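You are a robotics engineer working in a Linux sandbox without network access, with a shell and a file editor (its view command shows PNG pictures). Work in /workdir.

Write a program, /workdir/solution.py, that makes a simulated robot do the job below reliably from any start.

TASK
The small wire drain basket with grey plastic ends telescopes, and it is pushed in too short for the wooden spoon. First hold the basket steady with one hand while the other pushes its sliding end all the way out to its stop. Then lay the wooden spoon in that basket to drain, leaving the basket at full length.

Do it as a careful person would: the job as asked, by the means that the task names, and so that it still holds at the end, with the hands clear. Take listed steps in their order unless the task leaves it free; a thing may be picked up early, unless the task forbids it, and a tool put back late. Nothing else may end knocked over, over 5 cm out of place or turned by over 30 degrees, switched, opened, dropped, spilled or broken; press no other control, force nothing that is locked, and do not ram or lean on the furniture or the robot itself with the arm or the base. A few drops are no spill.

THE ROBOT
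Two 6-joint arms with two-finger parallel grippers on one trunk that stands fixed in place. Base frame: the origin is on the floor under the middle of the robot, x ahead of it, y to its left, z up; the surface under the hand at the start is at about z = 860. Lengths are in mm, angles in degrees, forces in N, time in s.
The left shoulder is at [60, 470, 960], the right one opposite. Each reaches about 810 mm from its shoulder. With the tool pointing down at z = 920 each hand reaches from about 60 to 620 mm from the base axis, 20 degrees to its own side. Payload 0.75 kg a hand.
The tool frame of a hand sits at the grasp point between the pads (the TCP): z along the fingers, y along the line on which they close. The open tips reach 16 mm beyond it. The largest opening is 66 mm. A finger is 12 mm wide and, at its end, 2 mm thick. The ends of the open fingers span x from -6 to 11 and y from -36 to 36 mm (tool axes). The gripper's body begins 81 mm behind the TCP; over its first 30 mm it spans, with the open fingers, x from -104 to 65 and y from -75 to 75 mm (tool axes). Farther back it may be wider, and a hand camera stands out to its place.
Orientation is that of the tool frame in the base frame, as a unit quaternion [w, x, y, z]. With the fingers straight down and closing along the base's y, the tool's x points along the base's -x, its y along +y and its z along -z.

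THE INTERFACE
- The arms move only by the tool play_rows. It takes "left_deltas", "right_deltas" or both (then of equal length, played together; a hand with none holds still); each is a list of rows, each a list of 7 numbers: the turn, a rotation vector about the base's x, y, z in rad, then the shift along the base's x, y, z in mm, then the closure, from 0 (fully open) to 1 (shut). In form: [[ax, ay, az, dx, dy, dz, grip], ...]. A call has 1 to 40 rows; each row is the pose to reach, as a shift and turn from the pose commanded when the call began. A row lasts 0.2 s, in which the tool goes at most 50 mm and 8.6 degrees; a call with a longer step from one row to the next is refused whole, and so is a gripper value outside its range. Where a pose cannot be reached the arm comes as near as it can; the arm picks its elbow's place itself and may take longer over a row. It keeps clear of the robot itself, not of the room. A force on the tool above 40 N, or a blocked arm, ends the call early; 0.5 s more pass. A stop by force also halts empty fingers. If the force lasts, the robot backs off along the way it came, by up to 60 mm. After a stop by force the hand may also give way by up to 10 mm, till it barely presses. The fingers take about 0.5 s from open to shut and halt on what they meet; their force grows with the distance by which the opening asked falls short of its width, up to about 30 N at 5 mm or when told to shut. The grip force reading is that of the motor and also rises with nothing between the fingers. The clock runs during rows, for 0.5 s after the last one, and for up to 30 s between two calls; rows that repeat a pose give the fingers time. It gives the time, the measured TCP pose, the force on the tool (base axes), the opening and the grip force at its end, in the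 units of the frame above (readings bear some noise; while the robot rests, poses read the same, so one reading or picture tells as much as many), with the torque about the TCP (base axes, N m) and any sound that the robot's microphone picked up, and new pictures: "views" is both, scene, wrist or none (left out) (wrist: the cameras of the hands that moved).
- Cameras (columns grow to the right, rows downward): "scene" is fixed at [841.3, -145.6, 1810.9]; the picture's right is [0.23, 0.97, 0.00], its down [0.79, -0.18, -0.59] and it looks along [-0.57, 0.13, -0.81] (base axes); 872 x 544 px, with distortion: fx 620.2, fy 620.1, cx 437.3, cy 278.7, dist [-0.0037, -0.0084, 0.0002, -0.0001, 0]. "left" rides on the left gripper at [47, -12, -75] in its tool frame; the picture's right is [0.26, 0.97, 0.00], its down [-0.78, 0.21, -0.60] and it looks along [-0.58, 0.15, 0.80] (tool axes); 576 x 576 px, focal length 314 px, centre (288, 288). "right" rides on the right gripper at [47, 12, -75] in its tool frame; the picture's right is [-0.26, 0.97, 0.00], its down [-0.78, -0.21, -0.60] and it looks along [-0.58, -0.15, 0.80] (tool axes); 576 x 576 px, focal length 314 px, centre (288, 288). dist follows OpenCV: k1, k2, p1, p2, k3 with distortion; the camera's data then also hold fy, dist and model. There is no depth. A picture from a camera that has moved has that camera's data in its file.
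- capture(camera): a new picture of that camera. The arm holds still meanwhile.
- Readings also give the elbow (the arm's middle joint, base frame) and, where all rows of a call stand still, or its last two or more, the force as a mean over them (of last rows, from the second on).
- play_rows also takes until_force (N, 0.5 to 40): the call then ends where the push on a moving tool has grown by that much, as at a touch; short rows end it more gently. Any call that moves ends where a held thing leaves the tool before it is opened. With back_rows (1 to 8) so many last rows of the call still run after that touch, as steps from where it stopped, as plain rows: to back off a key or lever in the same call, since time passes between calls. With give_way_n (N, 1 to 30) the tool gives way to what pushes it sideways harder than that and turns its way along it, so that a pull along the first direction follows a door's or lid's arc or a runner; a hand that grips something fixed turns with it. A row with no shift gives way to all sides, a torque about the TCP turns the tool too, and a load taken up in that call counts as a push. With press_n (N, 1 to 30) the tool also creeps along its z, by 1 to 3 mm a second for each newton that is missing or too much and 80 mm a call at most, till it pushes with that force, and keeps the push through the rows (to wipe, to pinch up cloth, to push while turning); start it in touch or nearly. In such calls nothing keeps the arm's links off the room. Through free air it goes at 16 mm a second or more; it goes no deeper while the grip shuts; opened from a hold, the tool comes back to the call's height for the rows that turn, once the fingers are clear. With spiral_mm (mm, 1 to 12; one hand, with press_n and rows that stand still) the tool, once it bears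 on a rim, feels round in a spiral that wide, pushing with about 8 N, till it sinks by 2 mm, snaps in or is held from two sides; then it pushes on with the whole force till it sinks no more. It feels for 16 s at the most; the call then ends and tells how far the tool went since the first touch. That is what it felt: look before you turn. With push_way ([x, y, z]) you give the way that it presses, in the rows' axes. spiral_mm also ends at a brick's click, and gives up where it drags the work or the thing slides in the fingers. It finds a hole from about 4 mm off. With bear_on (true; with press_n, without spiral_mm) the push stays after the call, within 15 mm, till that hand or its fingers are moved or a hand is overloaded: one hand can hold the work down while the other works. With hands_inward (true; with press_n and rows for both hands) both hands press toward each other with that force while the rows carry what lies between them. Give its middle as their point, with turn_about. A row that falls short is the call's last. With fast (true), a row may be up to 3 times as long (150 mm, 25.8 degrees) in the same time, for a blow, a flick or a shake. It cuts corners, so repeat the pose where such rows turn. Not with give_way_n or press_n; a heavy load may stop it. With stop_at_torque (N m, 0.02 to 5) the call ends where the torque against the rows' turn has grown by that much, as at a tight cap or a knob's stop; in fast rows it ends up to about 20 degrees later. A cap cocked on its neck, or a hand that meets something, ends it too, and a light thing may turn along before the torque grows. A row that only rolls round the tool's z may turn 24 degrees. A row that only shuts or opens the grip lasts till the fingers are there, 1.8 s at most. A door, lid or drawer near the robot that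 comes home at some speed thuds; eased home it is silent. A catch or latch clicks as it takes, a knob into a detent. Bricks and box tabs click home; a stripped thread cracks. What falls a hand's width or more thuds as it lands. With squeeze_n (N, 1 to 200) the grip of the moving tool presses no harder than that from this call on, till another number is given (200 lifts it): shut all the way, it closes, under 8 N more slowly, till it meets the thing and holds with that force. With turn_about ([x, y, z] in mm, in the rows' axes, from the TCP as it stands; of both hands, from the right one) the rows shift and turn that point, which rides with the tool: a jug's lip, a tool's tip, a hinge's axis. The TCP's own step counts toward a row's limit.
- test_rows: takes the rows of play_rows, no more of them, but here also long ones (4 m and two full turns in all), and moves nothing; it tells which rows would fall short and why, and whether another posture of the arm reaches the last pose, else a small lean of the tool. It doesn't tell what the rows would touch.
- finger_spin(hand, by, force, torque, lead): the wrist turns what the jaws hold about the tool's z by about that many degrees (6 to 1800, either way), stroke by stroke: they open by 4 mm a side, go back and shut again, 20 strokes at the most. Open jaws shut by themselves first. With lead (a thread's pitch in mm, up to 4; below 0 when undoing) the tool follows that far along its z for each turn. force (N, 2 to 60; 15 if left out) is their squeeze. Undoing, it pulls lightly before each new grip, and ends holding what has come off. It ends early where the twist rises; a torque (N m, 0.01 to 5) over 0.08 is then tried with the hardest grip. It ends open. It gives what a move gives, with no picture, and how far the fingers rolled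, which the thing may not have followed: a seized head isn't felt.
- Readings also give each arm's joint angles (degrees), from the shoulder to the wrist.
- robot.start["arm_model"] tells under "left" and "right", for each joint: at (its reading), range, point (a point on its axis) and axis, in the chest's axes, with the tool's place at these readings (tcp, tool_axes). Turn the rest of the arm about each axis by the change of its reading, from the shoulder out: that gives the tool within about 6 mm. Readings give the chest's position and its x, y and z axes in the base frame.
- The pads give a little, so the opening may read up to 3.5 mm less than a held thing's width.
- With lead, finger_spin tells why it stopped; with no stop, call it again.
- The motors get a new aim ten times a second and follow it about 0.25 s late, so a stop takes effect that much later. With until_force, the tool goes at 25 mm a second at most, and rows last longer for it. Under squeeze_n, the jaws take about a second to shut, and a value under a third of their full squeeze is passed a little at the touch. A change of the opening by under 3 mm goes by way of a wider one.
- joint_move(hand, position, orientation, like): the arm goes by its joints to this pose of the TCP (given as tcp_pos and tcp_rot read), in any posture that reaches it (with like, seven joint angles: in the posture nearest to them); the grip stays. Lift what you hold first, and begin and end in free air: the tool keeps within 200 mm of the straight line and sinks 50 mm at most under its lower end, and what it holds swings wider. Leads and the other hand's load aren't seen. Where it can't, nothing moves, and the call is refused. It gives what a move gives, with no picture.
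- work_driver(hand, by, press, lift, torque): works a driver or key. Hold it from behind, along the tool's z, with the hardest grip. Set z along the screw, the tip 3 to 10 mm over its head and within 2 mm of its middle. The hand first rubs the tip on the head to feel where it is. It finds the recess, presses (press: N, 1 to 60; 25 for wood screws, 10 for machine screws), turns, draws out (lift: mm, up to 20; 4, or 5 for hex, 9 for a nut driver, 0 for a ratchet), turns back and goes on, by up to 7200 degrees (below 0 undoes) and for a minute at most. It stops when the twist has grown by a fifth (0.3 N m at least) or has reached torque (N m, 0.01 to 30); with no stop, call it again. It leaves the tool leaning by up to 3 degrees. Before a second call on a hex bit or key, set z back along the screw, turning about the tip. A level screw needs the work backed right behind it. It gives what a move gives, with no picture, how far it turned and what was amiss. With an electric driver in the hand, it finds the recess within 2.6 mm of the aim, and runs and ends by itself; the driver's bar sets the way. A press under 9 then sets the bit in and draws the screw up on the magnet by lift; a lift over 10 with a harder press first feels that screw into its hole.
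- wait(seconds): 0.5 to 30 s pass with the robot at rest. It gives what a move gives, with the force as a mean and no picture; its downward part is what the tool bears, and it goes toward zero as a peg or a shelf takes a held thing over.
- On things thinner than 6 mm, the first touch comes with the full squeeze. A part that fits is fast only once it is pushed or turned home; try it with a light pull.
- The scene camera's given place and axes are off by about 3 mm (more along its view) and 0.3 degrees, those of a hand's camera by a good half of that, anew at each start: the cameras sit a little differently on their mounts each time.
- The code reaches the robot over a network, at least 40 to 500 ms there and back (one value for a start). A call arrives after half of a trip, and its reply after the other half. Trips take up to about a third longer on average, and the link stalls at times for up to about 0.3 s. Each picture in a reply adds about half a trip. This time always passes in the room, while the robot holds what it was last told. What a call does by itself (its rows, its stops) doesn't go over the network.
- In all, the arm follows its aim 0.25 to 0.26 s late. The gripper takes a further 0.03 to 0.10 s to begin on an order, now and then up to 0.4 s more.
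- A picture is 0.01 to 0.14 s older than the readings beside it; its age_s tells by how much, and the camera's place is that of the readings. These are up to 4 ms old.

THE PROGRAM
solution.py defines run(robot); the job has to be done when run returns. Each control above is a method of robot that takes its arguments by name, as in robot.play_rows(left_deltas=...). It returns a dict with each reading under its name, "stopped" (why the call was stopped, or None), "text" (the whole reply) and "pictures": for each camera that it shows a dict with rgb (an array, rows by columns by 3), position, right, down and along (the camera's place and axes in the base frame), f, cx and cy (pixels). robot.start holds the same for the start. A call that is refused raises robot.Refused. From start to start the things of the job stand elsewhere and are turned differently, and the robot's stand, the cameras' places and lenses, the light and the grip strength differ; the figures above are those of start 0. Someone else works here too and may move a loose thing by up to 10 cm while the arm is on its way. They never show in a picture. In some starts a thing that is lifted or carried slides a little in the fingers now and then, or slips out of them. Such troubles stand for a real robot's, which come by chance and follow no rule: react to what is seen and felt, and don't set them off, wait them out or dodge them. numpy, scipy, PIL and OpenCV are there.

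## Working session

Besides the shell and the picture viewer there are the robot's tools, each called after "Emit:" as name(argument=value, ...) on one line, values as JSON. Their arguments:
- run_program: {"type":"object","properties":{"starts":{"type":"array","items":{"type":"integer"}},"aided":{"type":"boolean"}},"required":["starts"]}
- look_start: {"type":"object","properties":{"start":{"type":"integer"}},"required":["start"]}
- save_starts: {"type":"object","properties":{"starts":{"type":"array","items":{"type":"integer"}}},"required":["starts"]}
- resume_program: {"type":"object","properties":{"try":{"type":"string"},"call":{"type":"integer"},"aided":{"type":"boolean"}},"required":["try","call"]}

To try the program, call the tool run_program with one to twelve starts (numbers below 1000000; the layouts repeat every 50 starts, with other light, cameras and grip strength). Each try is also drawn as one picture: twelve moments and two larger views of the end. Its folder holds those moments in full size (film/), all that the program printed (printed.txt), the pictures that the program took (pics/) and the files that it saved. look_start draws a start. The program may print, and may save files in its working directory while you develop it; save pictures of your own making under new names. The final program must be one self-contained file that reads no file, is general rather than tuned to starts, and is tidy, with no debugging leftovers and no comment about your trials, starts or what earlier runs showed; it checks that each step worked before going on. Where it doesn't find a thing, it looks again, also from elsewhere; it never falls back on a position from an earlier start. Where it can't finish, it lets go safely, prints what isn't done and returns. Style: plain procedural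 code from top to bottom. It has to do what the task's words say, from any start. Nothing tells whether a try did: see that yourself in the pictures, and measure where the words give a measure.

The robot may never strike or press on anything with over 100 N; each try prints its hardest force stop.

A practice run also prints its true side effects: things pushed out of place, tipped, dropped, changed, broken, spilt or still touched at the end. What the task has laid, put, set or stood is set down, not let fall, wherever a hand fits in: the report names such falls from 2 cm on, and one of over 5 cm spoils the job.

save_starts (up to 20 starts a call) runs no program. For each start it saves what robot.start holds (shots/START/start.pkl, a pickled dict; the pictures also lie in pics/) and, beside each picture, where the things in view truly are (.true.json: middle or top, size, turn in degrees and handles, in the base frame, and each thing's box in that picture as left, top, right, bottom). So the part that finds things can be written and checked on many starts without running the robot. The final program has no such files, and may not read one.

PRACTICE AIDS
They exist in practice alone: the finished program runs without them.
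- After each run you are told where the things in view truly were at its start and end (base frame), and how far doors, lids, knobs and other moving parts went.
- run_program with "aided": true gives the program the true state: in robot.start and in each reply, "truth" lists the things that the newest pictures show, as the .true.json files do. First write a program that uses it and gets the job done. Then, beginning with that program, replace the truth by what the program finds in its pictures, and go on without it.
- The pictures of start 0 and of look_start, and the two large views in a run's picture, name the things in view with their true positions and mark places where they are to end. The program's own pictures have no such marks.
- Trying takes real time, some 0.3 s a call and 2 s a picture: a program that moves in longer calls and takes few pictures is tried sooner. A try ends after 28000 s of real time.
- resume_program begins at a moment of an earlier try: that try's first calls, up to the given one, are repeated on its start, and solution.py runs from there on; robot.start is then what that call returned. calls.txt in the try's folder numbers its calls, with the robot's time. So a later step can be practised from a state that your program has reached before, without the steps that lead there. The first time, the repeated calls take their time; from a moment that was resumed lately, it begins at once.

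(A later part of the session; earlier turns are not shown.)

```bash
cd /workdir; cat > dev/tab.py <<'E'
import json,pickle,numpy as np
for i in range(40):
    T={}
    for c in ['scene','left','right']:
        for t in json.load(open(f'shots/{i}/pics/000_{c}.true.json'))['things']:
            T.setdefault(t['name']+('_top' if 'top' in t else ''),t)
    s=pickle.load(open(f'shots/{i}/start.pkl','rb'))
    b=T['drain basket'];e=T['drain basket sliding end'];p=T['wooden spoon']
    print(i,b['centre'],b['size'],b['yaw'],b['foot_top_z'],'| h',e['handles'][0],e['axis'][:2],e['now'],e['shut_open'][1],'| sp',p['centre'],p['size'],p['yaw'])
print()
for i in range(40):
    T={}
    for c in ['scene','left','right']:
        for t in json.load(open(f'shots/{i}/pics/000_{c}.true.json'))['things']:
            T.setdefault(t['name']+('_top' if 'top' in t else ''),t)
    s=pickle.load(open(f'shots/{i}/start.pkl','rb'))
    print(i,s['left_tcp_pos'],s['right_tcp_pos'],s['chest position'],s['pictures']['scene']['position'],s['pictures']['scene']['f'],s['pictures']['scene']['rgb'].shape, T.get('bread plate',{}).get('centre'),T.get('small plate',{}).get('centre'),[k for k in T if k not in('drain basket','drain basket sliding end','wooden spoon','drain basket_top','bread plate','small plate','slice of bread')])
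E
python3 dev/tab.py
```

```text
0 [451.0, 157.0, 900.0] [242.0, 188.0, 81.0] 104.0 [860.0, 941.0] | h [407.0, 336.0, 938.0] [-0.24, 0.97] -0.0 110.0 | sp [246.0, -112.0, 869.0] [268.0, 66.0, 19.0] -85.0
1 [522.0, 82.0, 900.0] [242.0, 188.0, 81.0] -92.0 [860.0, 941.0] | h [516.0, -102.0, 938.0] [-0.03, -1.0] -0.0 110.0 | sp [315.0, -14.0, 869.0] [268.0, 66.0, 19.0] -108.0
2 [421.0, 67.0, 900.0] [242.0, 188.0, 81.0] 2.0 [860.0, 941.0] | h [605.0, 72.0, 938.0] [1.0, 0.03] -0.0 110.0 | sp [295.0, -188.0, 869.0] [268.0, 66.0, 19.0] -90.0
3 [439.0, 174.0, 900.0] [242.0, 188.0, 81.0] -175.0 [860.0, 941.0] | h [256.0, 157.0, 938.0] [-1.0, -0.09] -0.0 110.0 | sp [278.0, -109.0, 869.0] [268.0, 66.0, 19.0] -120.0
4 [465.0, 144.0, 900.0] [242.0, 188.0, 81.0] -79.0 [860.0, 941.0] | h [500.0, -37.0, 938.0] [0.19, -0.98] -0.0 110.0 | sp [276.0, -114.0, 869.0] [268.0, 66.0, 19.0] -90.0
5 [506.0, 232.0, 900.0] [242.0, 188.0, 81.0] -106.0 [860.0, 941.0] | h [455.0, 55.0, 938.0] [-0.28, -0.96] -0.0 110.0 | sp [303.0, 7.0, 869.0] [268.0, 66.0, 19.0] -105.0
6 [488.0, 10.0, 900.0] [242.0, 188.0, 81.0] 87.0 [860.0, 941.0] | h [497.0, 194.0, 938.0] [0.05, 1.0] -0.0 110.0 | sp [276.0, -64.0, 869.0] [268.0, 66.0, 19.0] -90.0
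7 [500.0, -94.0, 900.0] [242.0, 188.0, 81.0] 98.0 [860.0, 941.0] | h [475.0, 88.0, 938.0] [-0.13, 0.99] -0.0 110.0 | sp [326.0, -164.0, 869.0] [268.0, 66.0, 19.0] -90.0
8 [491.0, 225.0, 900.0] [242.0, 188.0, 81.0] 13.0 [860.0, 941.0] | h [670.0, 266.0, 938.0] [0.97, 0.23] -0.0 110.0 | sp [296.0, -61.0, 869.0] [268.0, 66.0, 19.0] -99.0
9 [464.0, -35.0, 900.0] [242.0, 188.0, 81.0] 106.0 [860.0, 941.0] | h [411.0, 142.0, 938.0] [-0.28, 0.96] -0.0 110.0 | sp [246.0, -144.0, 869.0] [268.0, 66.0, 19.0] -105.0
10 [441.0, 130.0, 900.0] [242.0, 188.0, 81.0] -105.0 [860.0, 941.0] | h [393.0, -48.0, 938.0] [-0.26, -0.97] -0.0 110.0 | sp [237.0, -135.0, 869.0] [268.0, 66.0, 19.0] -97.0
11 [526.0, 93.0, 900.0] [242.0, 188.0, 81.0] 83.0 [860.0, 941.0] | h [550.0, 276.0, 938.0] [0.13, 0.99] -0.0 110.0 | sp [336.0, 8.0, 869.0] [268.0, 66.0, 19.0] -86.0
12 [489.0, 176.0, 900.0] [242.0, 188.0, 81.0] 84.0 [860.0, 941.0] | h [508.0, 359.0, 938.0] [0.1, 0.99] -0.0 110.0 | sp [326.0, -64.0, 869.0] [268.0, 66.0, 19.0] -90.0
13 [488.0, 25.0, 900.0] [242.0, 188.0, 81.0] 88.0 [860.0, 941.0] | h [493.0, 209.0, 938.0] [0.03, 1.0] -0.0 110.0 | sp [289.0, -106.0, 869.0] [268.0, 66.0, 19.0] -100.0
14 [453.0, 80.0, 900.0] [242.0, 188.0, 81.0] -104.0 [860.0, 941.0] | h [410.0, -99.0, 938.0] [-0.23, -0.97] -0.0 110.0 | sp [276.0, -164.0, 869.0] [268.0, 66.0, 19.0] -90.0
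15 [511.0, 55.0, 900.0] [242.0, 188.0, 81.0] 176.0 [860.0, 941.0] | h [327.0, 68.0, 938.0] [-1.0, 0.07] -0.0 110.0 | sp [326.0, -164.0, 869.0] [268.0, 66.0, 19.0] -90.0
16 [455.0, -31.0, 900.0] [242.0, 188.0, 81.0] 89.0 [860.0, 941.0] | h [460.0, 153.0, 938.0] [0.02, 1.0] -0.0 110.0 | sp [251.0, -103.0, 869.0] [268.0, 66.0, 19.0] -108.0
17 [389.0, 153.0, 900.0] [242.0, 188.0, 81.0] -162.0 [860.0, 941.0] | h [215.0, 94.0, 938.0] [-0.95, -0.32] 0.0 110.0 | sp [244.0, -125.0, 869.0] [268.0, 66.0, 19.0] -78.0
18 [467.0, 141.0, 900.0] [242.0, 188.0, 81.0] -94.0 [860.0, 941.0] | h [453.0, -43.0, 938.0] [-0.07, -1.0] -0.0 110.0 | sp [266.0, -118.0, 869.0] [268.0, 66.0, 19.0] -84.0
19 [411.0, 96.0, 900.0] [242.0, 188.0, 81.0] -32.0 [860.0, 941.0] | h [568.0, -2.0, 938.0] [0.85, -0.53] -0.0 110.0 | sp [285.0, -213.0, 869.0] [268.0, 66.0, 19.0] -44.0
20 [489.0, 90.0, 900.0] [242.0, 188.0, 81.0] 102.0 [860.0, 941.0] | h [451.0, 270.0, 938.0] [-0.2, 0.98] -0.0 110.0 | sp [285.0, -116.0, 869.0] [268.0, 66.0, 19.0] -95.0
21 [460.0, 31.0, 900.0] [242.0, 188.0, 81.0] 103.0 [860.0, 941.0] | h [419.0, 210.0, 938.0] [-0.22, 0.97] -0.0 110.0 | sp [267.0, -91.0, 869.0] [268.0, 66.0, 19.0] -94.0
22 [501.0, 263.0, 900.0] [242.0, 188.0, 81.0] 17.0 [860.0, 941.0] | h [678.0, 316.0, 938.0] [0.96, 0.29] -0.0 110.0 | sp [291.0, -115.0, 869.0] [268.0, 66.0, 19.0] -85.0
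23 [442.0, 27.0, 900.0] [242.0, 188.0, 81.0] -131.0 [860.0, 941.0] | h [322.0, -112.0, 938.0] [-0.65, -0.76] -0.0 110.0 | sp [232.0, -66.0, 869.0] [268.0, 66.0, 19.0] -87.0
24 [378.0, 223.0, 900.0] [242.0, 188.0, 81.0] -28.0 [860.0, 941.0] | h [541.0, 137.0, 938.0] [0.88, -0.47] -0.0 110.0 | sp [274.0, -185.0, 869.0] [268.0, 66.0, 19.0] -75.0
25 [467.0, 17.0, 900.0] [242.0, 188.0, 81.0] 91.0 [860.0, 941.0] | h [462.0, 201.0, 938.0] [-0.02, 1.0] -0.0 110.0 | sp [268.0, -166.0, 869.0] [268.0, 66.0, 19.0] -70.0
26 [476.0, 100.0, 900.0] [242.0, 188.0, 81.0] 128.0 [860.0, 941.0] | h [364.0, 247.0, 938.0] [-0.61, 0.79] -0.0 110.0 | sp [333.0, -238.0, 869.0] [268.0, 66.0, 19.0] -102.0
27 [453.0, 118.0, 900.0] [242.0, 188.0, 81.0] 8.0 [860.0, 941.0] | h [635.0, 146.0, 938.0] [0.99, 0.15] -0.0 110.0 | sp [297.0, -238.0, 869.0] [268.0, 66.0, 19.0] -83.0
28 [447.0, 5.0, 900.0] [242.0, 188.0, 81.0] -76.0 [860.0, 941.0] | h [491.0, -174.0, 938.0] [0.24, -0.97] -0.0 110.0 | sp [276.0, -164.0, 869.0] [268.0, 66.0, 19.0] -90.0
29 [494.0, 147.0, 900.0] [242.0, 188.0, 81.0] 20.0 [860.0, 941.0] | h [667.0, 211.0, 938.0] [0.94, 0.35] -0.0 110.0 | sp [339.0, -198.0, 869.0] [268.0, 66.0, 19.0] -61.0
30 [453.0, 82.0, 900.0] [242.0, 188.0, 81.0] -83.0 [860.0, 941.0] | h [477.0, -101.0, 938.0] [0.13, -0.99] -0.0 110.0 | sp [282.0, -151.0, 869.0] [268.0, 66.0, 19.0] -94.0
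31 [487.0, 139.0, 900.0] [242.0, 188.0, 81.0] -127.0 [860.0, 941.0] | h [377.0, -9.0, 938.0] [-0.6, -0.8] -0.0 110.0 | sp [311.0, -204.0, 869.0] [268.0, 66.0, 19.0] -91.0
32 [396.0, 188.0, 900.0] [242.0, 188.0, 81.0] 31.0 [860.0, 941.0] | h [553.0, 284.0, 938.0] [0.85, 0.52] -0.0 110.0 | sp [300.0, -107.0, 869.0] [268.0, 66.0, 19.0] -87.0
33 [454.0, 230.0, 900.0] [242.0, 188.0, 81.0] -91.0 [860.0, 941.0] | h [451.0, 46.0, 938.0] [-0.02, -1.0] -0.0 110.0 | sp [276.0, -114.0, 869.0] [268.0, 66.0, 19.0] -90.0
34 [449.0, 144.0, 900.0] [242.0, 188.0, 81.0] -90.0 [860.0, 941.0] | h [448.0, -40.0, 938.0] [0.0, -1.0] -0.0 110.0 | sp [256.0, -134.0, 869.0] [268.0, 66.0, 19.0] -77.0
35 [510.0, 117.0, 900.0] [242.0, 188.0, 81.0] -90.0 [860.0, 941.0] | h [510.0, -67.0, 938.0] [0.0, -1.0] -0.0 110.0 | sp [316.0, -37.0, 869.0] [268.0, 66.0, 19.0] -108.0
36 [510.0, 117.0, 900.0] [242.0, 188.0, 81.0] -90.0 [860.0, 941.0] | h [510.0, -67.0, 938.0] [0.0, -1.0] -0.0 110.0 | sp [347.0, -108.0, 869.0] [268.0, 66.0, 19.0] -99.0
37 [493.0, 120.0, 900.0] [242.0, 188.0, 81.0] 179.0 [860.0, 941.0] | h [309.0, 124.0, 938.0] [-1.0, 0.02] -0.0 110.0 | sp [291.0, -167.0, 869.0] [268.0, 66.0, 19.0] -67.0
38 [508.0, -103.0, 900.0] [242.0, 188.0, 81.0] 70.0 [860.0, 941.0] | h [570.0, 70.0, 938.0] [0.34, 0.94] -0.0 110.0 | sp [326.0, -164.0, 869.0] [268.0, 66.0, 19.0] -90.0
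39 [390.0, 210.0, 900.0] [242.0, 188.0, 81.0] -78.0 [860.0, 941.0] | h [428.0, 30.0, 938.0] [0.2, -0.98] -0.0 110.0 | sp [298.0, -135.0, 869.0] [268.0, 66.0, 19.0] -93.0

0 [294.7, 298.2, 1161.6] [300.9, -469.9, 1158.3] [0.0, 0.1, 959.8] [ 841.3 -145.6 1810.9] 620.2 (544, 872, 3) [580.0, 465.0, 870.0] [547.0, -400.0, 876.0] []
1 [270.1, 636.5, 1118.5] [310.6, -170.6, 1127.6] [0.0, -0.0, 960.0] [ 470.4  746.6 1818.5] 735.8 (544, 872, 3) None [597.0, -400.0, 876.0] ['dishcloth', 'toaster browning dial', 'toaster cancel button']
2 [305.8, 179.5, 1127.3] [270.8, -102.9, 1127.0] [0.0, 0.0, 959.9] [ 853.4  386.3 1583.6] 603.2 (544, 872, 3) [580.0, 365.0, 870.0] None ['toaster cancel button', 'toaster browning dial']
3 [279.2, 312.2, 1191.0] [300.6, -469.8, 1158.4] [0.1, 0.1, 960.0] [ 801.5 -660.5 1579.9] 735.8 (544, 872, 3) None [547.0, -400.0, 876.0] []
4 [262.2, 123.9, 1156.2] [274.5, -93.1, 1126.7] [-0.1, 0.1, 959.9] [ 628.5  413.1 1752.8] 568.4 (544, 872, 3) None None ['toaster browning dial', 'toaster cancel button']
5 [296.8, 192.4, 1127.5] [300.6, -469.9, 1158.3] [0.2, 0.0, 960.2] [ 226.6 -662.1 1818.4] 735.8 (544, 872, 3) None [597.0, -350.0, 876.0] ['toaster cancel button']
6 [339.0, 291.7, 1128.6] [285.8, -49.6, 1125.8] [-0.1, 0.1, 960.2] [ 775.6 -194.5 1659.6] 735.8 (544, 872, 3) [580.0, 515.0, 870.0] None ['toaster browning dial', 'rice jar lid']
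7 [277.1, 86.7, 1126.0] [312.2, -167.6, 1127.5] [0.0, 0.1, 960.1] [ 789.7  300.6 1607.4] 632.6 (544, 872, 3) None None ['toaster browning dial', 'toaster cancel button']
8 [281.8, 309.9, 1128.4] [300.7, -469.7, 1158.3] [-0.1, 0.2, 960.0] [ 549.7 -645.9 1832.6] 608.3 (544, 872, 3) None [597.0, -350.0, 876.0] []
9 [255.1, 138.7, 1160.4] [281.6, -71.3, 1126.0] [0.0, 0.1, 959.9] [  187.5 -1012.7  1642.4] 735.8 (544, 872, 3) None None ['toaster cancel button', 'toaster browning dial']
10 [262.0, 125.2, 1127.9] [267.5, -113.3, 1127.0] [-0.1, -0.1, 960.1] [ 282.7 -686.2 1597.2] 651.4 (544, 872, 3) None None ['toaster browning dial', 'toaster cancel button']
11 [385.5, 422.8, 1128.3] [300.4, -470.5, 1158.5] [0.1, -0.0, 960.1] [ 918.5  -19.8 1804.8] 628.5 (544, 872, 3) [630.0, 515.0, 870.0] [597.0, -350.0, 876.0] ['dishcloth']
12 [295.9, 338.0, 1129.0] [300.4, -470.5, 1158.2] [0.0, -0.1, 959.9] [ 585.8 -752.  1625.8] 735.8 (544, 872, 3) None [597.0, -350.0, 876.0] []
13 [275.9, 222.5, 1148.2] [280.7, -74.5, 1126.4] [0.0, -0.1, 960.0] [ 663.   422.5 1687.6] 565.2 (544, 872, 3) None None ['toaster browning dial', 'toaster cancel button']
14 [280.5, 74.8, 1126.5] [313.2, -165.1, 1128.0] [0.2, -0.0, 960.1] [ 686.  -433.5 1713.3] 735.8 (544, 872, 3) None [547.0, -450.0, 876.0] ['toaster browning dial', 'toaster cancel button', 'toaster lever', 'mug']
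15 [270.1, 105.9, 1127.6] [270.5, -105.0, 1127.4] [-0.1, -0.0, 960.0] [ 708.9 -392.6 1776.2] 735.8 (544, 872, 3) None None ['toaster browning dial']
16 [259.3, 130.8, 1160.3] [274.3, -94.9, 1126.8] [-0.1, 0.0, 959.9] [ 690.2  412.6 1606.5] 612.6 (544, 872, 3) None None ['toaster browning dial', 'toaster cancel button']
17 [277.9, 220.2, 1160.5] [285.7, -51.6, 1125.9] [0.2, -0.1, 959.8] [-481.8  411.4 1495.6] 735.8 (544, 872, 3) None None ['toaster browning dial', 'toaster cancel button']
18 [266.1, 116.7, 1127.2] [274.7, -93.7, 1127.0] [-0.1, -0.2, 960.0] [ 709.  -415.2 1682.5] 735.8 (544, 872, 3) None None ['toaster browning dial', 'toaster cancel button']
19 [277.5, 85.7, 1127.5] [307.5, -176.2, 1151.3] [-0.1, 0.1, 960.1] [ 648.9  586.6 1530.8] 653.1 (544, 872, 3) None None ['toaster browning dial', 'toaster cancel button', 'toaster lever']
20 [313.4, 277.6, 1162.4] [300.3, -469.9, 1157.9] [-0.1, 0.0, 959.9] [-303.6  376.2 1558.2] 735.8 (544, 872, 3) None [597.0, -400.0, 876.0] []
21 [320.9, 268.8, 1128.4] [282.9, -65.9, 1126.3] [0.0, -0.2, 960.0] [-168.6  365.8 1624. ] 735.8 (544, 872, 3) [580.0, 515.0, 870.0] None ['toaster browning dial', 'toaster cancel button', 'rice jar lid']
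22 [283.1, 308.8, 1163.0] [300.5, -470.6, 1158.7] [-0.1, 0.2, 960.1] [ 371.8 -747.8 1769. ] 735.8 (544, 872, 3) None [597.0, -350.0, 876.0] []
23 [278.3, 83.6, 1127.0] [311.0, -170.0, 1127.4] [0.1, 0.0, 960.2] [-212.9 -437.8 1575.1] 680.8 (544, 872, 3) None [547.0, -400.0, 876.0] ['toaster browning dial', 'toaster cancel button', 'toaster lever', 'mug']
24 [286.1, 210.0, 1128.0] [287.7, -44.6, 1125.6] [-0.1, -0.0, 960.0] [ 737.3  423.  1721.8] 523.3 (544, 872, 3) None None ['toaster browning dial', 'toaster cancel button', 'toaster lever']
25 [324.0, 264.7, 1128.3] [280.4, -74.3, 1126.7] [-0.0, -0.1, 960.0] [ 724.5  403.8 1649.4] 599.3 (544, 872, 3) [580.0, 465.0, 870.0] None ['toaster browning dial', 'toaster cancel button']
26 [341.8, 313.5, 1128.7] [300.6, -469.6, 1158.2] [-0.1, 0.1, 959.9] [ 879.6 -593.5 1578.1] 735.8 (544, 872, 3) [630.0, 415.0, 870.0] [597.0, -450.0, 876.0] ['dishcloth']
27 [295.0, 196.5, 1128.2] [282.8, -65.8, 1126.8] [-0.2, -0.2, 960.0] [ 630.4  612.5 1581.2] 699.9 (544, 872, 3) [580.0, 415.0, 870.0] None ['toaster browning dial', 'toaster cancel button']
28 [396.9, 470.2, 1122.1] [294.3, -196.3, 1127.9] [0.1, 0.1, 960.0] [ 211.3  683.3 1725.8] 585.4 (544, 872, 3) [580.0, 415.0, 870.0] [547.0, -450.0, 876.0] ['dishcloth', 'toaster browning dial', 'toaster cancel button']
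29 [292.8, 200.7, 1128.1] [300.7, -470.1, 1158.7] [-0.1, -0.1, 960.0] [ 902.   408.6 1721.7] 498.7 (544, 872, 3) None [597.0, -400.0, 876.0] []
30 [272.8, 100.4, 1126.7] [289.0, -204.7, 1128.2] [-0.1, 0.0, 960.2] [ 759.6 -241.7 1736.5] 715.5 (544, 872, 3) None [547.0, -450.0, 876.0] ['toaster browning dial', 'toaster cancel button']
31 [279.1, 80.7, 1126.3] [271.7, -100.9, 1127.0] [-0.1, 0.1, 960.3] [ 277.5 -707.8 1644.3] 593.3 (544, 872, 3) None None ['toaster browning dial', 'toaster cancel button']
32 [320.4, 269.3, 1128.0] [300.5, -469.7, 1158.1] [0.0, 0.2, 960.1] [ 627.2 -847.8 1562.2] 735.8 (544, 872, 3) [580.0, 465.0, 870.0] [547.0, -400.0, 876.0] []
33 [258.4, 132.8, 1148.5] [282.7, -65.8, 1126.3] [-0.2, 0.0, 959.8] [ 624.  -367.6 1751.7] 735.8 (544, 872, 3) None None ['toaster browning dial', 'toaster cancel button']
34 [278.3, 84.3, 1126.6] [271.8, -101.5, 1127.1] [0.0, -0.0, 960.0] [ 323.4 -740.1 1493.7] 621.6 (544, 872, 3) None None ['toaster browning dial', 'toaster cancel button']
35 [274.8, 94.2, 1127.0] [309.2, -172.2, 1127.6] [0.0, -0.1, 959.8] [ 889.  -272.2 1588.4] 731.5 (544, 872, 3) None [597.0, -400.0, 876.0] ['toaster browning dial', 'toaster cancel button']
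36 [272.7, 100.3, 1126.9] [260.1, -129.2, 1127.9] [0.0, -0.0, 960.0] [ 566.3 -931.1 1754.5] 735.8 (544, 872, 3) None None []
37 [281.1, 216.5, 1167.7] [281.6, -71.0, 1126.1] [0.0, 0.0, 960.0] [  393.6 -1109.6  1695.5] 735.8 (544, 872, 3) None None ['toaster browning dial', 'toaster cancel button']
38 [273.6, 97.4, 1127.0] [273.2, -97.6, 1127.3] [-0.1, 0.0, 960.1] [ 746.2  466.2 1553.2] 647.0 (544, 872, 3) None None ['toaster browning dial', 'toaster cancel button']
39 [296.3, 195.0, 1127.9] [282.8, -66.6, 1126.1] [-0.1, -0.1, 959.7] [ 597.5 -339.  1768.2] 722.5 (544, 872, 3) None None ['toaster browning dial', 'toaster cancel button']
```

```bash
cd /workdir; cat > dev/common.py <<'E'
import json,pickle,numpy as np,cv2
def load(i):
    s=pickle.load(open(f'/workdir/shots/{i}/start.pkl','rb'))
    T={}
    for c in ['scene','left','right']:
        for t in json.load(open(f'/workdir/shots/{i}/pics/000_{c}.true.json'))['things']:
            T.setdefault(t['name']+('_top' if 'top' in t else ''),t)
    return s,T
def proj(p,P):
    P=np.asarray(P,float)-p['position']
    x=P@p['right'];y=P@p['down'];z=P@p['along']
    x=x/z;y=y/z
    if p.get('dist') is not None:
        k1,k2,p1,p2,k3=p['dist'];r2=x*x+y*y
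        k=1+k1*r2+k2*r2*r2+k3*r2**3
        x,y=x*k+2*p1*x*y+p2*(r2+2*x*x),y*k+p1*(r2+2*y*y)+2*p2*x*y
    return np.stack([p['cx']+p['f']*x,p['cy']+p.get('fy',p['f'])*y],-1)
E
cat > dev/zoom.py <<'E'
import sys; sys.path.insert(0,'dev')
from common import *
ims=[]
for i in [int(a) for a in sys.argv[2:]]:
    s,T=load(i);p=s['pictures']['scene']
    e=T['drain basket sliding end'];b=T['drain basket']
    c=np.array(b['centre'])+37*np.array(e['axis'])
    u=proj(p,c)
    M=np.array([[3,0,-3*u[0]+450],[0,3,-3*u[1]+350]],float)
    im=cv2.warpAffine(p['rgb'][:,:,::-1].copy(),M,(900,700),flags=cv2.INTER_CUBIC)
    h=proj(p,e['handles'][0]);h=M@np.r_[h,1]
    cv2.circle(im,(int(h[0]),int(h[1])),4,(0,0,255),-1)
    cv2.putText(im,str(i),(10,30),0,1,(0,0,255),2)
    ims.append(im)
cv2.imwrite(sys.argv[1],np.vstack([np.hstack(ims[i:i+2]) for i in range(0,len(ims),2)]))
E
python3 dev/zoom.py dev/z.png 3 7 10 11
```

```text
(no output)
```

View /workdir/dev/z.png

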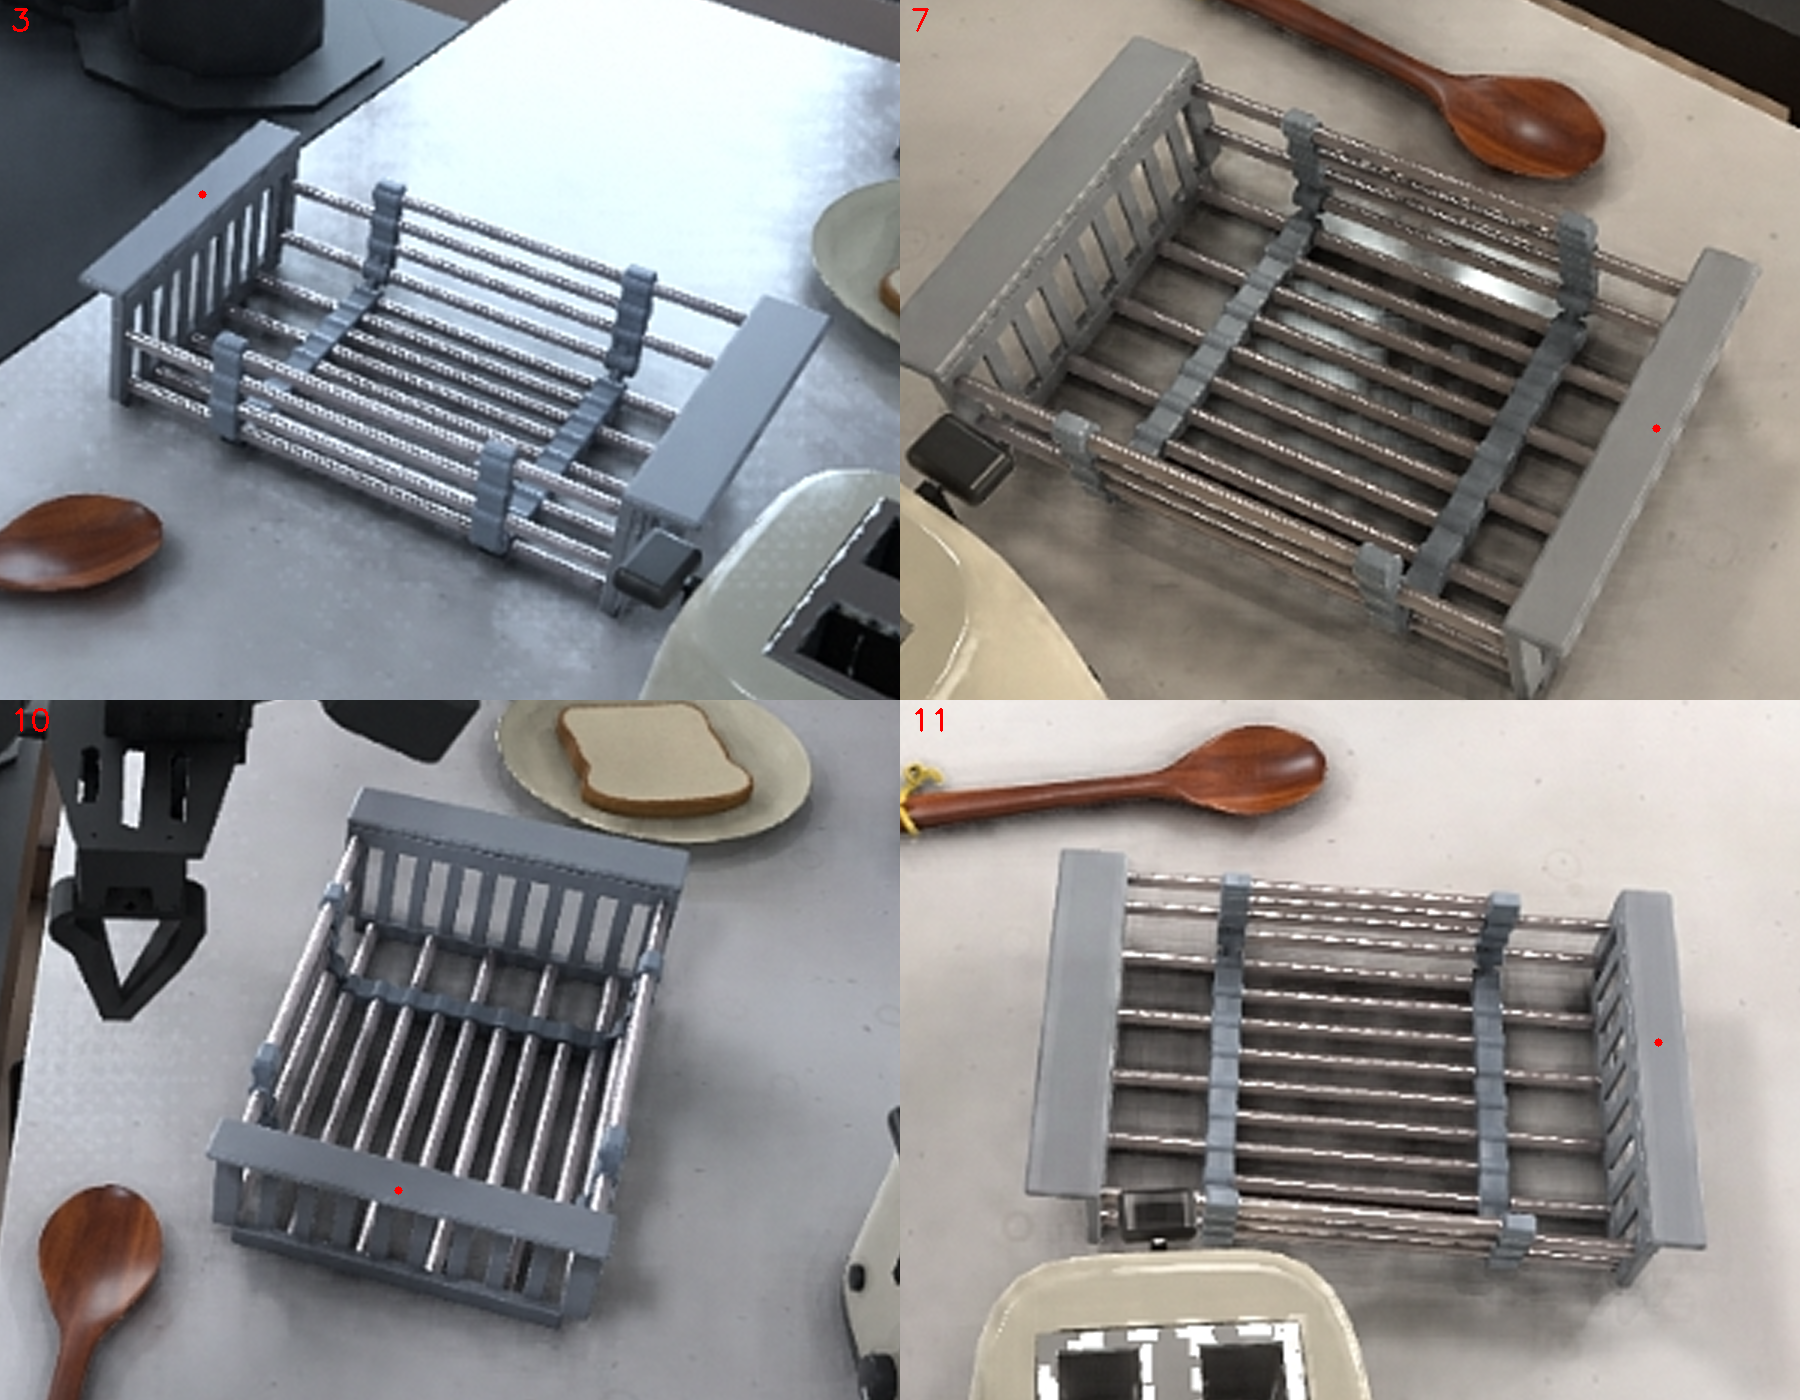

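```bash
cd /workdir; cat > dev/kin.py <<'E'
import numpy as np
from scipy.spatial.transform import Rotation as Rot
def quat(R):
    q=Rot.from_matrix(R).as_quat(); return [float(q[3]),float(q[0]),float(q[1]),float(q[2])]
def mat(q):
    return Rot.from_quat([q[1],q[2],q[3],q[0]]).as_matrix()
def tool(yaw,tilt=0,az=0):
    R=Rot.from_euler('z',yaw,degrees=True).as_matrix()@np.diag([-1.,1,-1])
    a=np.radians(az)
    return Rot.from_rotvec(np.radians(tilt)*np.array([np.sin(a),-np.cos(a),0])).as_matrix()@R
E
cat dev/kin.py > solution.py; cat >> solution.py <<'E'
import pickle,time
def run(robot):
    log=[]
    print(robot.start.keys()); print(robot.start['truth'])
    def go(h,p,R,cams):
        try:
            r=robot.joint_move(hand=h,position=[float(x) for x in p],orientation=quat(R))
        except robot.Refused as e:
            print('refused',p,e); return
        print('cmd',h,p,np.round(quat(R),3),'->',r[h+'_tcp_pos'],r[h+'_tcp_rot'],r[h+'_joint angles'],r[h+'_force'],r['time'],r['stopped'])
        if not log: print(r['text'])
        for c in cams:
            r=robot.capture(camera=c)
            log.append((h,p,R,r))
    go('left',[400,200,1080],tool(0),['left','scene'])
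    go('left',[400,200,1020],tool(14),['left'])
    go('left',[440,150,1020],tool(104),['left'])
    go('left',[440,270,990],tool(104),['left'])
    go('left',[440,200,1020],tool(-76),['left'])
    go('left',[460,110,990],tool(-76),['left','scene'])
    go('left',[330,200,960],tool(14,35,14),['left'])
    go('left',[350,60,1100],tool(0),['left'])
    go('right',[330,-200,1080],tool(90,70,90),['right'])
    go('left',[350,60,1100],tool(-90),['right'])
    go('left',[350,60,1100],tool(90),['right','scene'])
    go('left',[300,300,1150],tool(0),[])
    go('right',[280,-120,1000],tool(0),['right'])
    go('right',[250,-120,930],tool(90),['right'])
    pickle.dump(log,open('log.pkl','wb'))
E
```

```text
(no output)
```

Emit:
run_program(starts=[0], aided=true)

```text
start 0: the program ran to its end; ended at 33 s after 30 calls; force stops 0; side effects: drain basket was pushed out of place; picture: runs/003_start0/film.png
truly, at the start (base frame, mm): drain basket middle [451.0, 157.0, 900.0], turned 104.0 degrees; drain basket sliding end middle [427.0, 253.0, 894.0], slid to -0.0 (shut 0.0, open 110.0); wooden spoon middle [246.0, -112.0, 869.0], turned -85.0 degrees; drain basket top [441.0, 198.0, 871.0], turned 104.0 degrees; small plate middle [547.0, -400.0, 876.0], turned -160.0 degrees; small plate middle [548.0, -400.0, 870.0], turned 180.0 degrees; slice of bread middle [580.0, 466.0, 873.0]; bread plate middle [580.0, 465.0, 870.0], turned 180.0 degrees
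truly, at the end (base frame, mm): drain basket middle [379.0, 243.0, 900.0], turned 91.0 degrees; drain basket sliding end middle [377.0, 342.0, 894.0], slid to -0.0 (shut 0.0, open 110.0); wooden spoon middle [246.0, -112.0, 869.0], turned -85.0 degrees; drain basket top [378.0, 285.0, 871.0], turned 91.0 degrees; toaster browning dial middle [602.0, -60.0, 898.0], turned to 100.0 degrees (shut 0.0, open 250.0); toaster cancel button middle [605.0, 0.0, 898.0], slid to -0.0 (shut 0.0, open 2.0); small plate middle [547.0, -400.0, 876.0], turned -160.0 degrees; small plate middle [548.0, -400.0, 870.0], turned 180.0 degrees; slice of bread middle [580.0, 466.0, 873.0]; bread plate middle [580.0, 465.0, 870.0], turned 180.0 degrees; mug middle [710.0, -175.0, 907.0], turned 0.0 degrees
truly, parts that move: drain basket sliding end slides from 0 (shut) to 110 (open) mm: -0 at the start, -0 to -0 on the way, -0 at the end; toaster lever slides from 0 (shut) to 76 (open) mm: -0 at the start, -0 to -0 on the way, -0 at the end; toaster cancel button slides from 0 (shut) to 2 (open) mm: -0 at the start, -0 to -0 on the way, -0 at the end; toaster browning dial turns from 0 (shut) to 250 (open) degrees: 100 at the start, 100 to 100 on the way, 100 at the end
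0.0
right_joint angles: [0.1, -19.2, 0.0, 90.7, -0.1, 108.9, -0.1]
right_elbow: [18.4, -471.1, 1261.0]
chest position: [0.0, 0.1, 959.8]
chest axes: [[1.0, 0.0, 0.0], [0.0, 1.0, 0.0], [0.0, 0.0, 1.0]]
cmd left [400, 200, 1020] [ 0.    -0.122  0.993  0.   ] -> [400.8, 200.4, 1016.8] [-0.005, -0.119, 0.993, 0.004] [38.3, 15.5, 0.0, 77.7, 0.1, 87.6, 52.0] [5.0, -3.3, 6.5] 2.8 None
cmd left [440, 150, 1020] [ 0.     0.788 -0.616  0.   ] -> [440.1, 152.5, 1013.3] [0.0, 0.787, -0.617, -0.007] [39.8, 29.3, 0.0, 56.8, 0.0, 94.6, 143.6] [-17.2, 15.1, -8.4] 4.9 None
cmd left [440, 270, 990] [ 0.     0.788 -0.616  0.   ] -> [440.2, 268.7, 974.5] [0.004, 0.787, -0.617, -0.02] [27.9, 16.7, 0.0, 84.0, 0.1, 81.5, 131.6] [15.9, -9.5, 2.9] 6.5 None
cmd left [440, 200, 1020] [0.    0.616 0.788 0.   ] -> [439.4, 202.5, 1013.3] [-0.009, 0.611, 0.791, -0.001] [35.1, 22.0, 0.0, 68.5, 0.0, 90.5, -40.3] [-9.1, 6.9, -2.5] 9.7 None
cmd left [460, 110, 990] [0.    0.616 0.788 0.   ] -> [459.8, 112.8, 982.6] [-0.006, 0.615, 0.789, 0.0] [41.8, 40.6, 0.0, 43.0, 0.0, 97.2, -34.2] [-21.2, 19.5, -8.2] 11.2 None
cmd left [330, 200, 960] [ 0.298 -0.116  0.947  0.037] -> [333.2, 198.3, 957.2] [0.299, -0.116, 0.946, 0.04] [61.7, 2.8, 0.0, 114.1, -39.9, 60.5, 95.2] [8.9, -13.8, 7.1] 14.1 None
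cmd left [350, 60, 1100] [0. 0. 1. 0.] -> [350.4, 56.7, 1085.3] [-0.006, -0.002, 1.0, 0.014] [55.0, 44.8, 0.0, 14.3, -0.3, 122.6, 55.0] [4.2, -5.9, 1.8] 17.1 None
cmd right [330, -200, 1080] [ 0.406 -0.579  0.579  0.406] -> [329.6, -201.2, 1078.3] [-0.401, 0.582, -0.58, -0.404] [16.8, -10.1, 0.0, 123.0, 76.1, 67.4, -107.1] [2.0, -0.8, 6.0] 19.6 None
cmd left [350, 60, 1100] [0.    0.707 0.707 0.   ] -> [351.4, 55.6, 1073.5] [-0.029, 0.705, 0.708, 0.004] [54.8, 46.4, 0.0, 13.8, 0.1, 123.2, -34.9] [5.5, -8.8, -0.5] 21.7 None
cmd left [350, 60, 1100] [ 0.    -0.707  0.707  0.   ] -> [350.3, 58.2, 1087.8] [0.003, -0.705, 0.709, 0.014] [54.8, 44.3, 0.0, 14.7, 0.0, 122.5, 144.4] [-4.3, 5.9, -3.7] 25.0 None
cmd left [300, 300, 1150] [0. 0. 1. 0.] -> [302.7, 296.7, 1142.2] [-0.012, 0.001, 1.0, 0.009] [35.5, -8.6, 0.0, 83.9, 0.1, 106.4, 35.4] [8.8, -7.5, 8.1] 27.6 None
cmd right [280, -120, 1000] [0. 0. 1. 0.] -> [279.3, -122.3, 994.9] [-0.004, 0.001, 1.0, -0.004] [57.6, 11.3, 0.0, 87.9, 0.3, 81.4, 57.6] [-7.8, -13.5, -5.2] 30.5 None
cmd right [250, -120, 930] [ 0.    -0.707  0.707  0.   ] -> [250.8, -121.3, 929.1] [-0.003, -0.703, 0.711, -0.001] [61.3, 12.0, 0.0, 99.9, 0.1, 68.5, -28.2] [1.4, 2.3, 6.2] 32.6 None
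```

```bash
cd /workdir; ls runs/003_start0 runs/003_start0/pics | head -70 | tr '\n' ' '; head -c 2500 runs/003_start0/printed.txt | tail -c 1100; cat > dev/mont.py <<'E'
import sys,cv2,numpy as np
out=sys.argv[1];n=int(sys.argv[2]);sc=float(sys.argv[3])
ims=[cv2.imread(f) for f in sys.argv[4:]]
ims=[cv2.resize(i,None,fx=sc,fy=sc,interpolation=cv2.INTER_CUBIC if sc>1 else cv2.INTER_AREA) for i in ims]
H=max(i.shape[0] for i in ims);W=max(i.shape[1] for i in ims)
for i,f in zip(ims,sys.argv[4:]): cv2.putText(i,f.split('/')[-1][:-4],(5,18),0,.6,(0,0,255),2)
ims=[cv2.copyMakeBorder(i,0,H-i.shape[0],0,W-i.shape[1],0) for i in ims]
while len(ims)%n: ims.append(np.zeros_like(ims[0]))
cv2.imwrite(out,np.vstack([np.hstack(ims[i:i+n]) for i in range(0,len(ims),n)]))
E
python3 dev/mont.py dev/z.png 3 1 $(ls runs/003_start0/pics/*left.png | grep -v /000_ | head -6)
```

```text
runs/003_start0: calls.txt film film.png log.pkl pics printed.txt solution.py  runs/003_start0/pics: 000_left.json 000_left.png 000_right.json 000_right.png 000_scene.json 000_scene.png 002_left.json 002_left.png 003_scene.json 003_scene.png 005_left.json 005_left.png 007_left.json 007_left.png 009_left.json 009_left.png 012_left.json 012_left.png 014_left.json 014_left.png 015_scene.json 015_scene.png 017_left.json 017_left.png 020_left.json 020_left.png 022_right.json 022_right.png 024_right.json 024_right.png 027_right.json 027_right.png 028_scene.json 028_scene.png 032_right.json 032_right.png 034_right.json 034_right.png 0], [526.0, 508.0, 869.0]], 'top_z': 879.0}, {'name': 'bread plate', 'centre': [580.0, 465.0, 870.0], 'size': [200.0, 197.0, 20.0], 'yaw': 180.0, 'tilt': 0, 'foot_top_z': [860.0, 880.0]}]
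cmd left [400, 200, 1080] [0. 0. 1. 0.] -> [397.9, 203.1, 1075.1] [-0.008, 0.0, 1.0, 0.008] [38.3, 15.5, 0.0, 66.4, -0.1, 99.3, 38.3] [-12.4, 11.4, -7.9] 1.3 None
time: 1.3
left_tcp_pos: [397.9, 203.1, 1075.1]
left_tcp_rot: [-0.008, 0.0, 1.0, 0.008]
left_force: [-12.4, 11.4, -7.9]
left_wrist_torque: [0.33, 0.32, -0.03]
left_grip_width: 66.0
left_finger_force: 0.1
left_joint angles: [38.3, 15.5, 0.0, 66.4, -0.1, 99.3, 38.3]
left_elbow: [168.5, 384.7, 1232.7]
right_tcp_pos: [300.8, -470.0, 1158.3]
right_tcp_rot: [-0.004, -0.002, 1.0, -0.001]
right_force: [-1.0, -0.9, -2.2]
right_wrist_torque: [0.08, -0.28, 0.04]
right_grip_width: 66.1
right_finger_force: 0.0
right_joint angles: [0.1, -19.2, 0.0, 90.7, -0.1, 108.9, -0.1]
right_elbow: [18.4, -471.1, 1261.0]
chest position: [0.0, 0.1, 959.8]
chest axes: [[1.0, 0.0, 0.0], [0.0, 1.0, 0.0], [0.0, 0.0, 1.0]]
cmd left [400, 200, 1020] [ 0.    -0.122  0.993  0
```

View /workdir/dev/z.png

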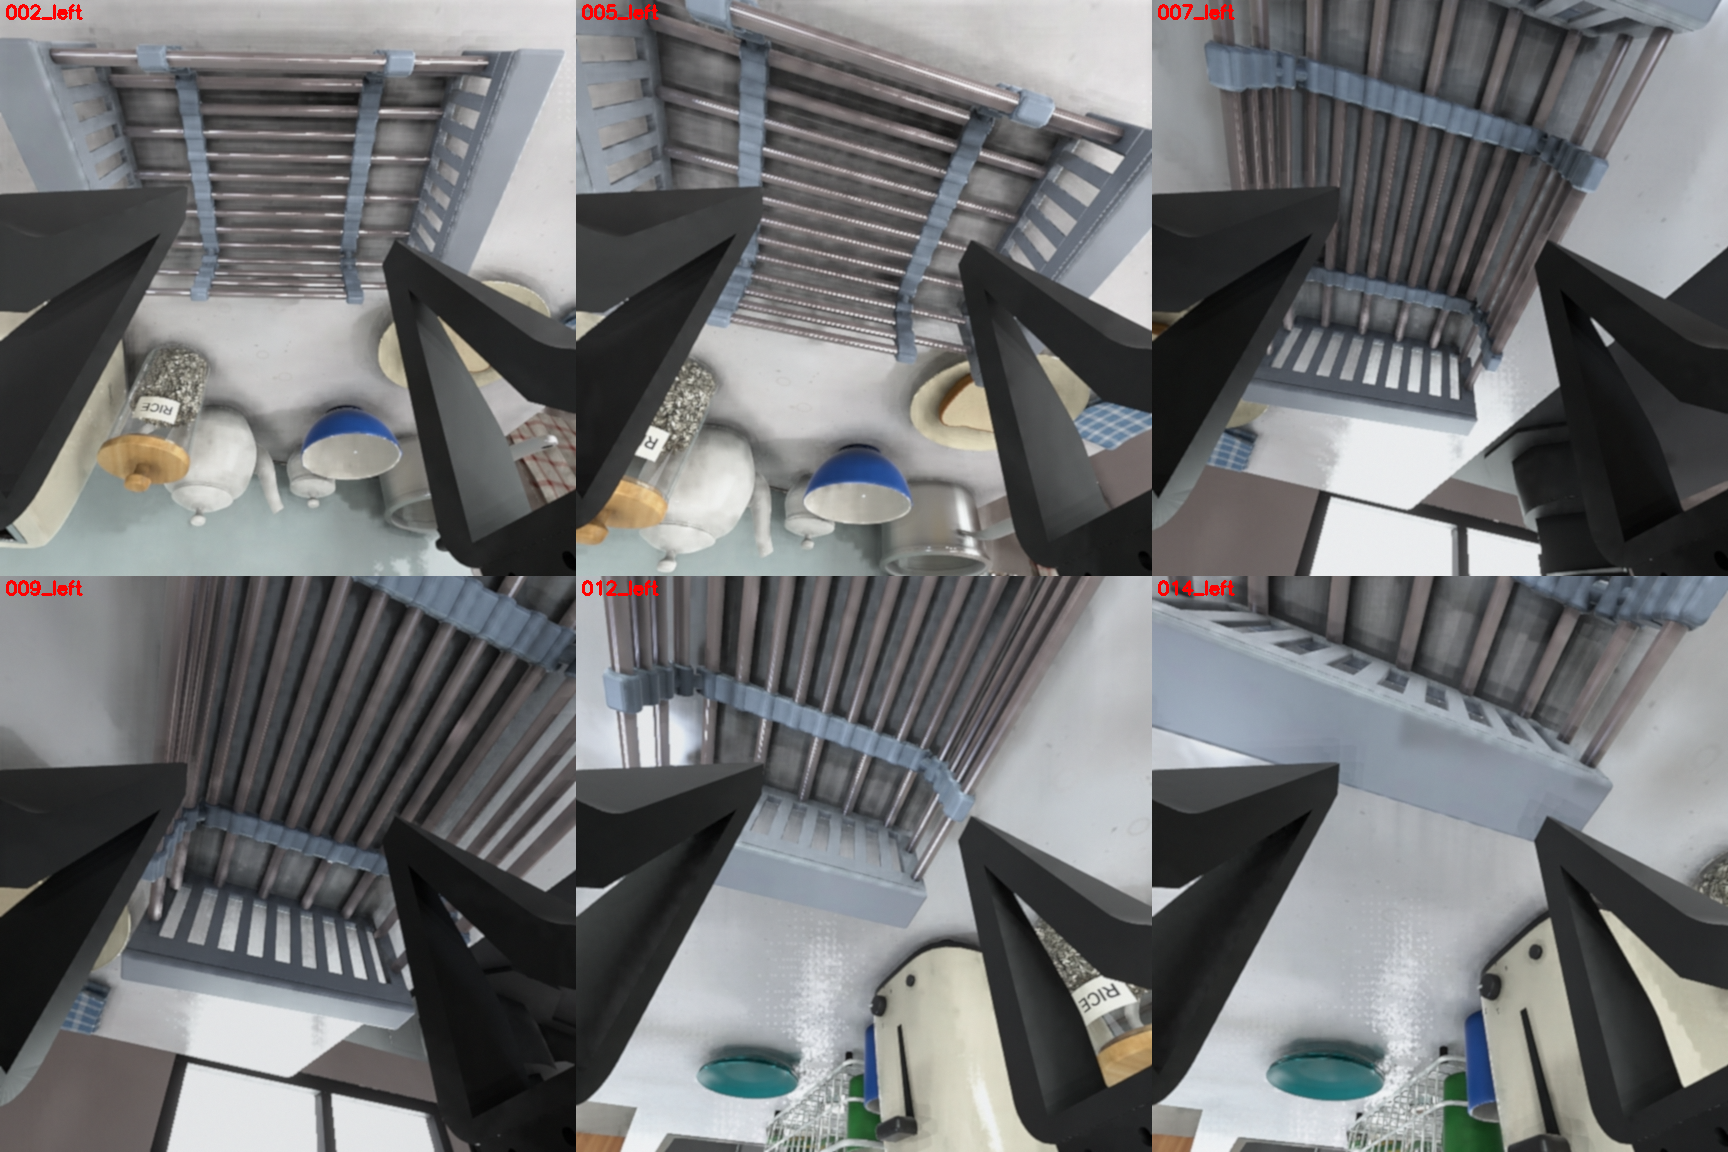

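```bash
cd /workdir; P=runs/003_start0/pics; python3 dev/mont.py dev/z.png 3 1 $P/017_left.png $P/022_right.png $P/024_right.png $P/027_right.png $P/032_right.png $P/034_right.png; cat runs/003_start0/calls.txt | cut -c1-150 | head -20
```

```text
1 1.3 s joint_move
2 1.4 s capture
3 1.6 s capture
4 2.8 s joint_move
5 2.9 s capture
6 4.9 s joint_move
7 5.0 s capture
8 6.5 s joint_move
9 6.6 s capture
10 9.7 s joint_move
11 9.8 s capture
12 11.2 s joint_move
13 11.3 s capture
14 11.5 s capture
15 14.1 s joint_move
16 14.2 s capture
17 17.1 s joint_move
18 17.2 s capture
19 19.6 s joint_move
20 19.7 s capture
```

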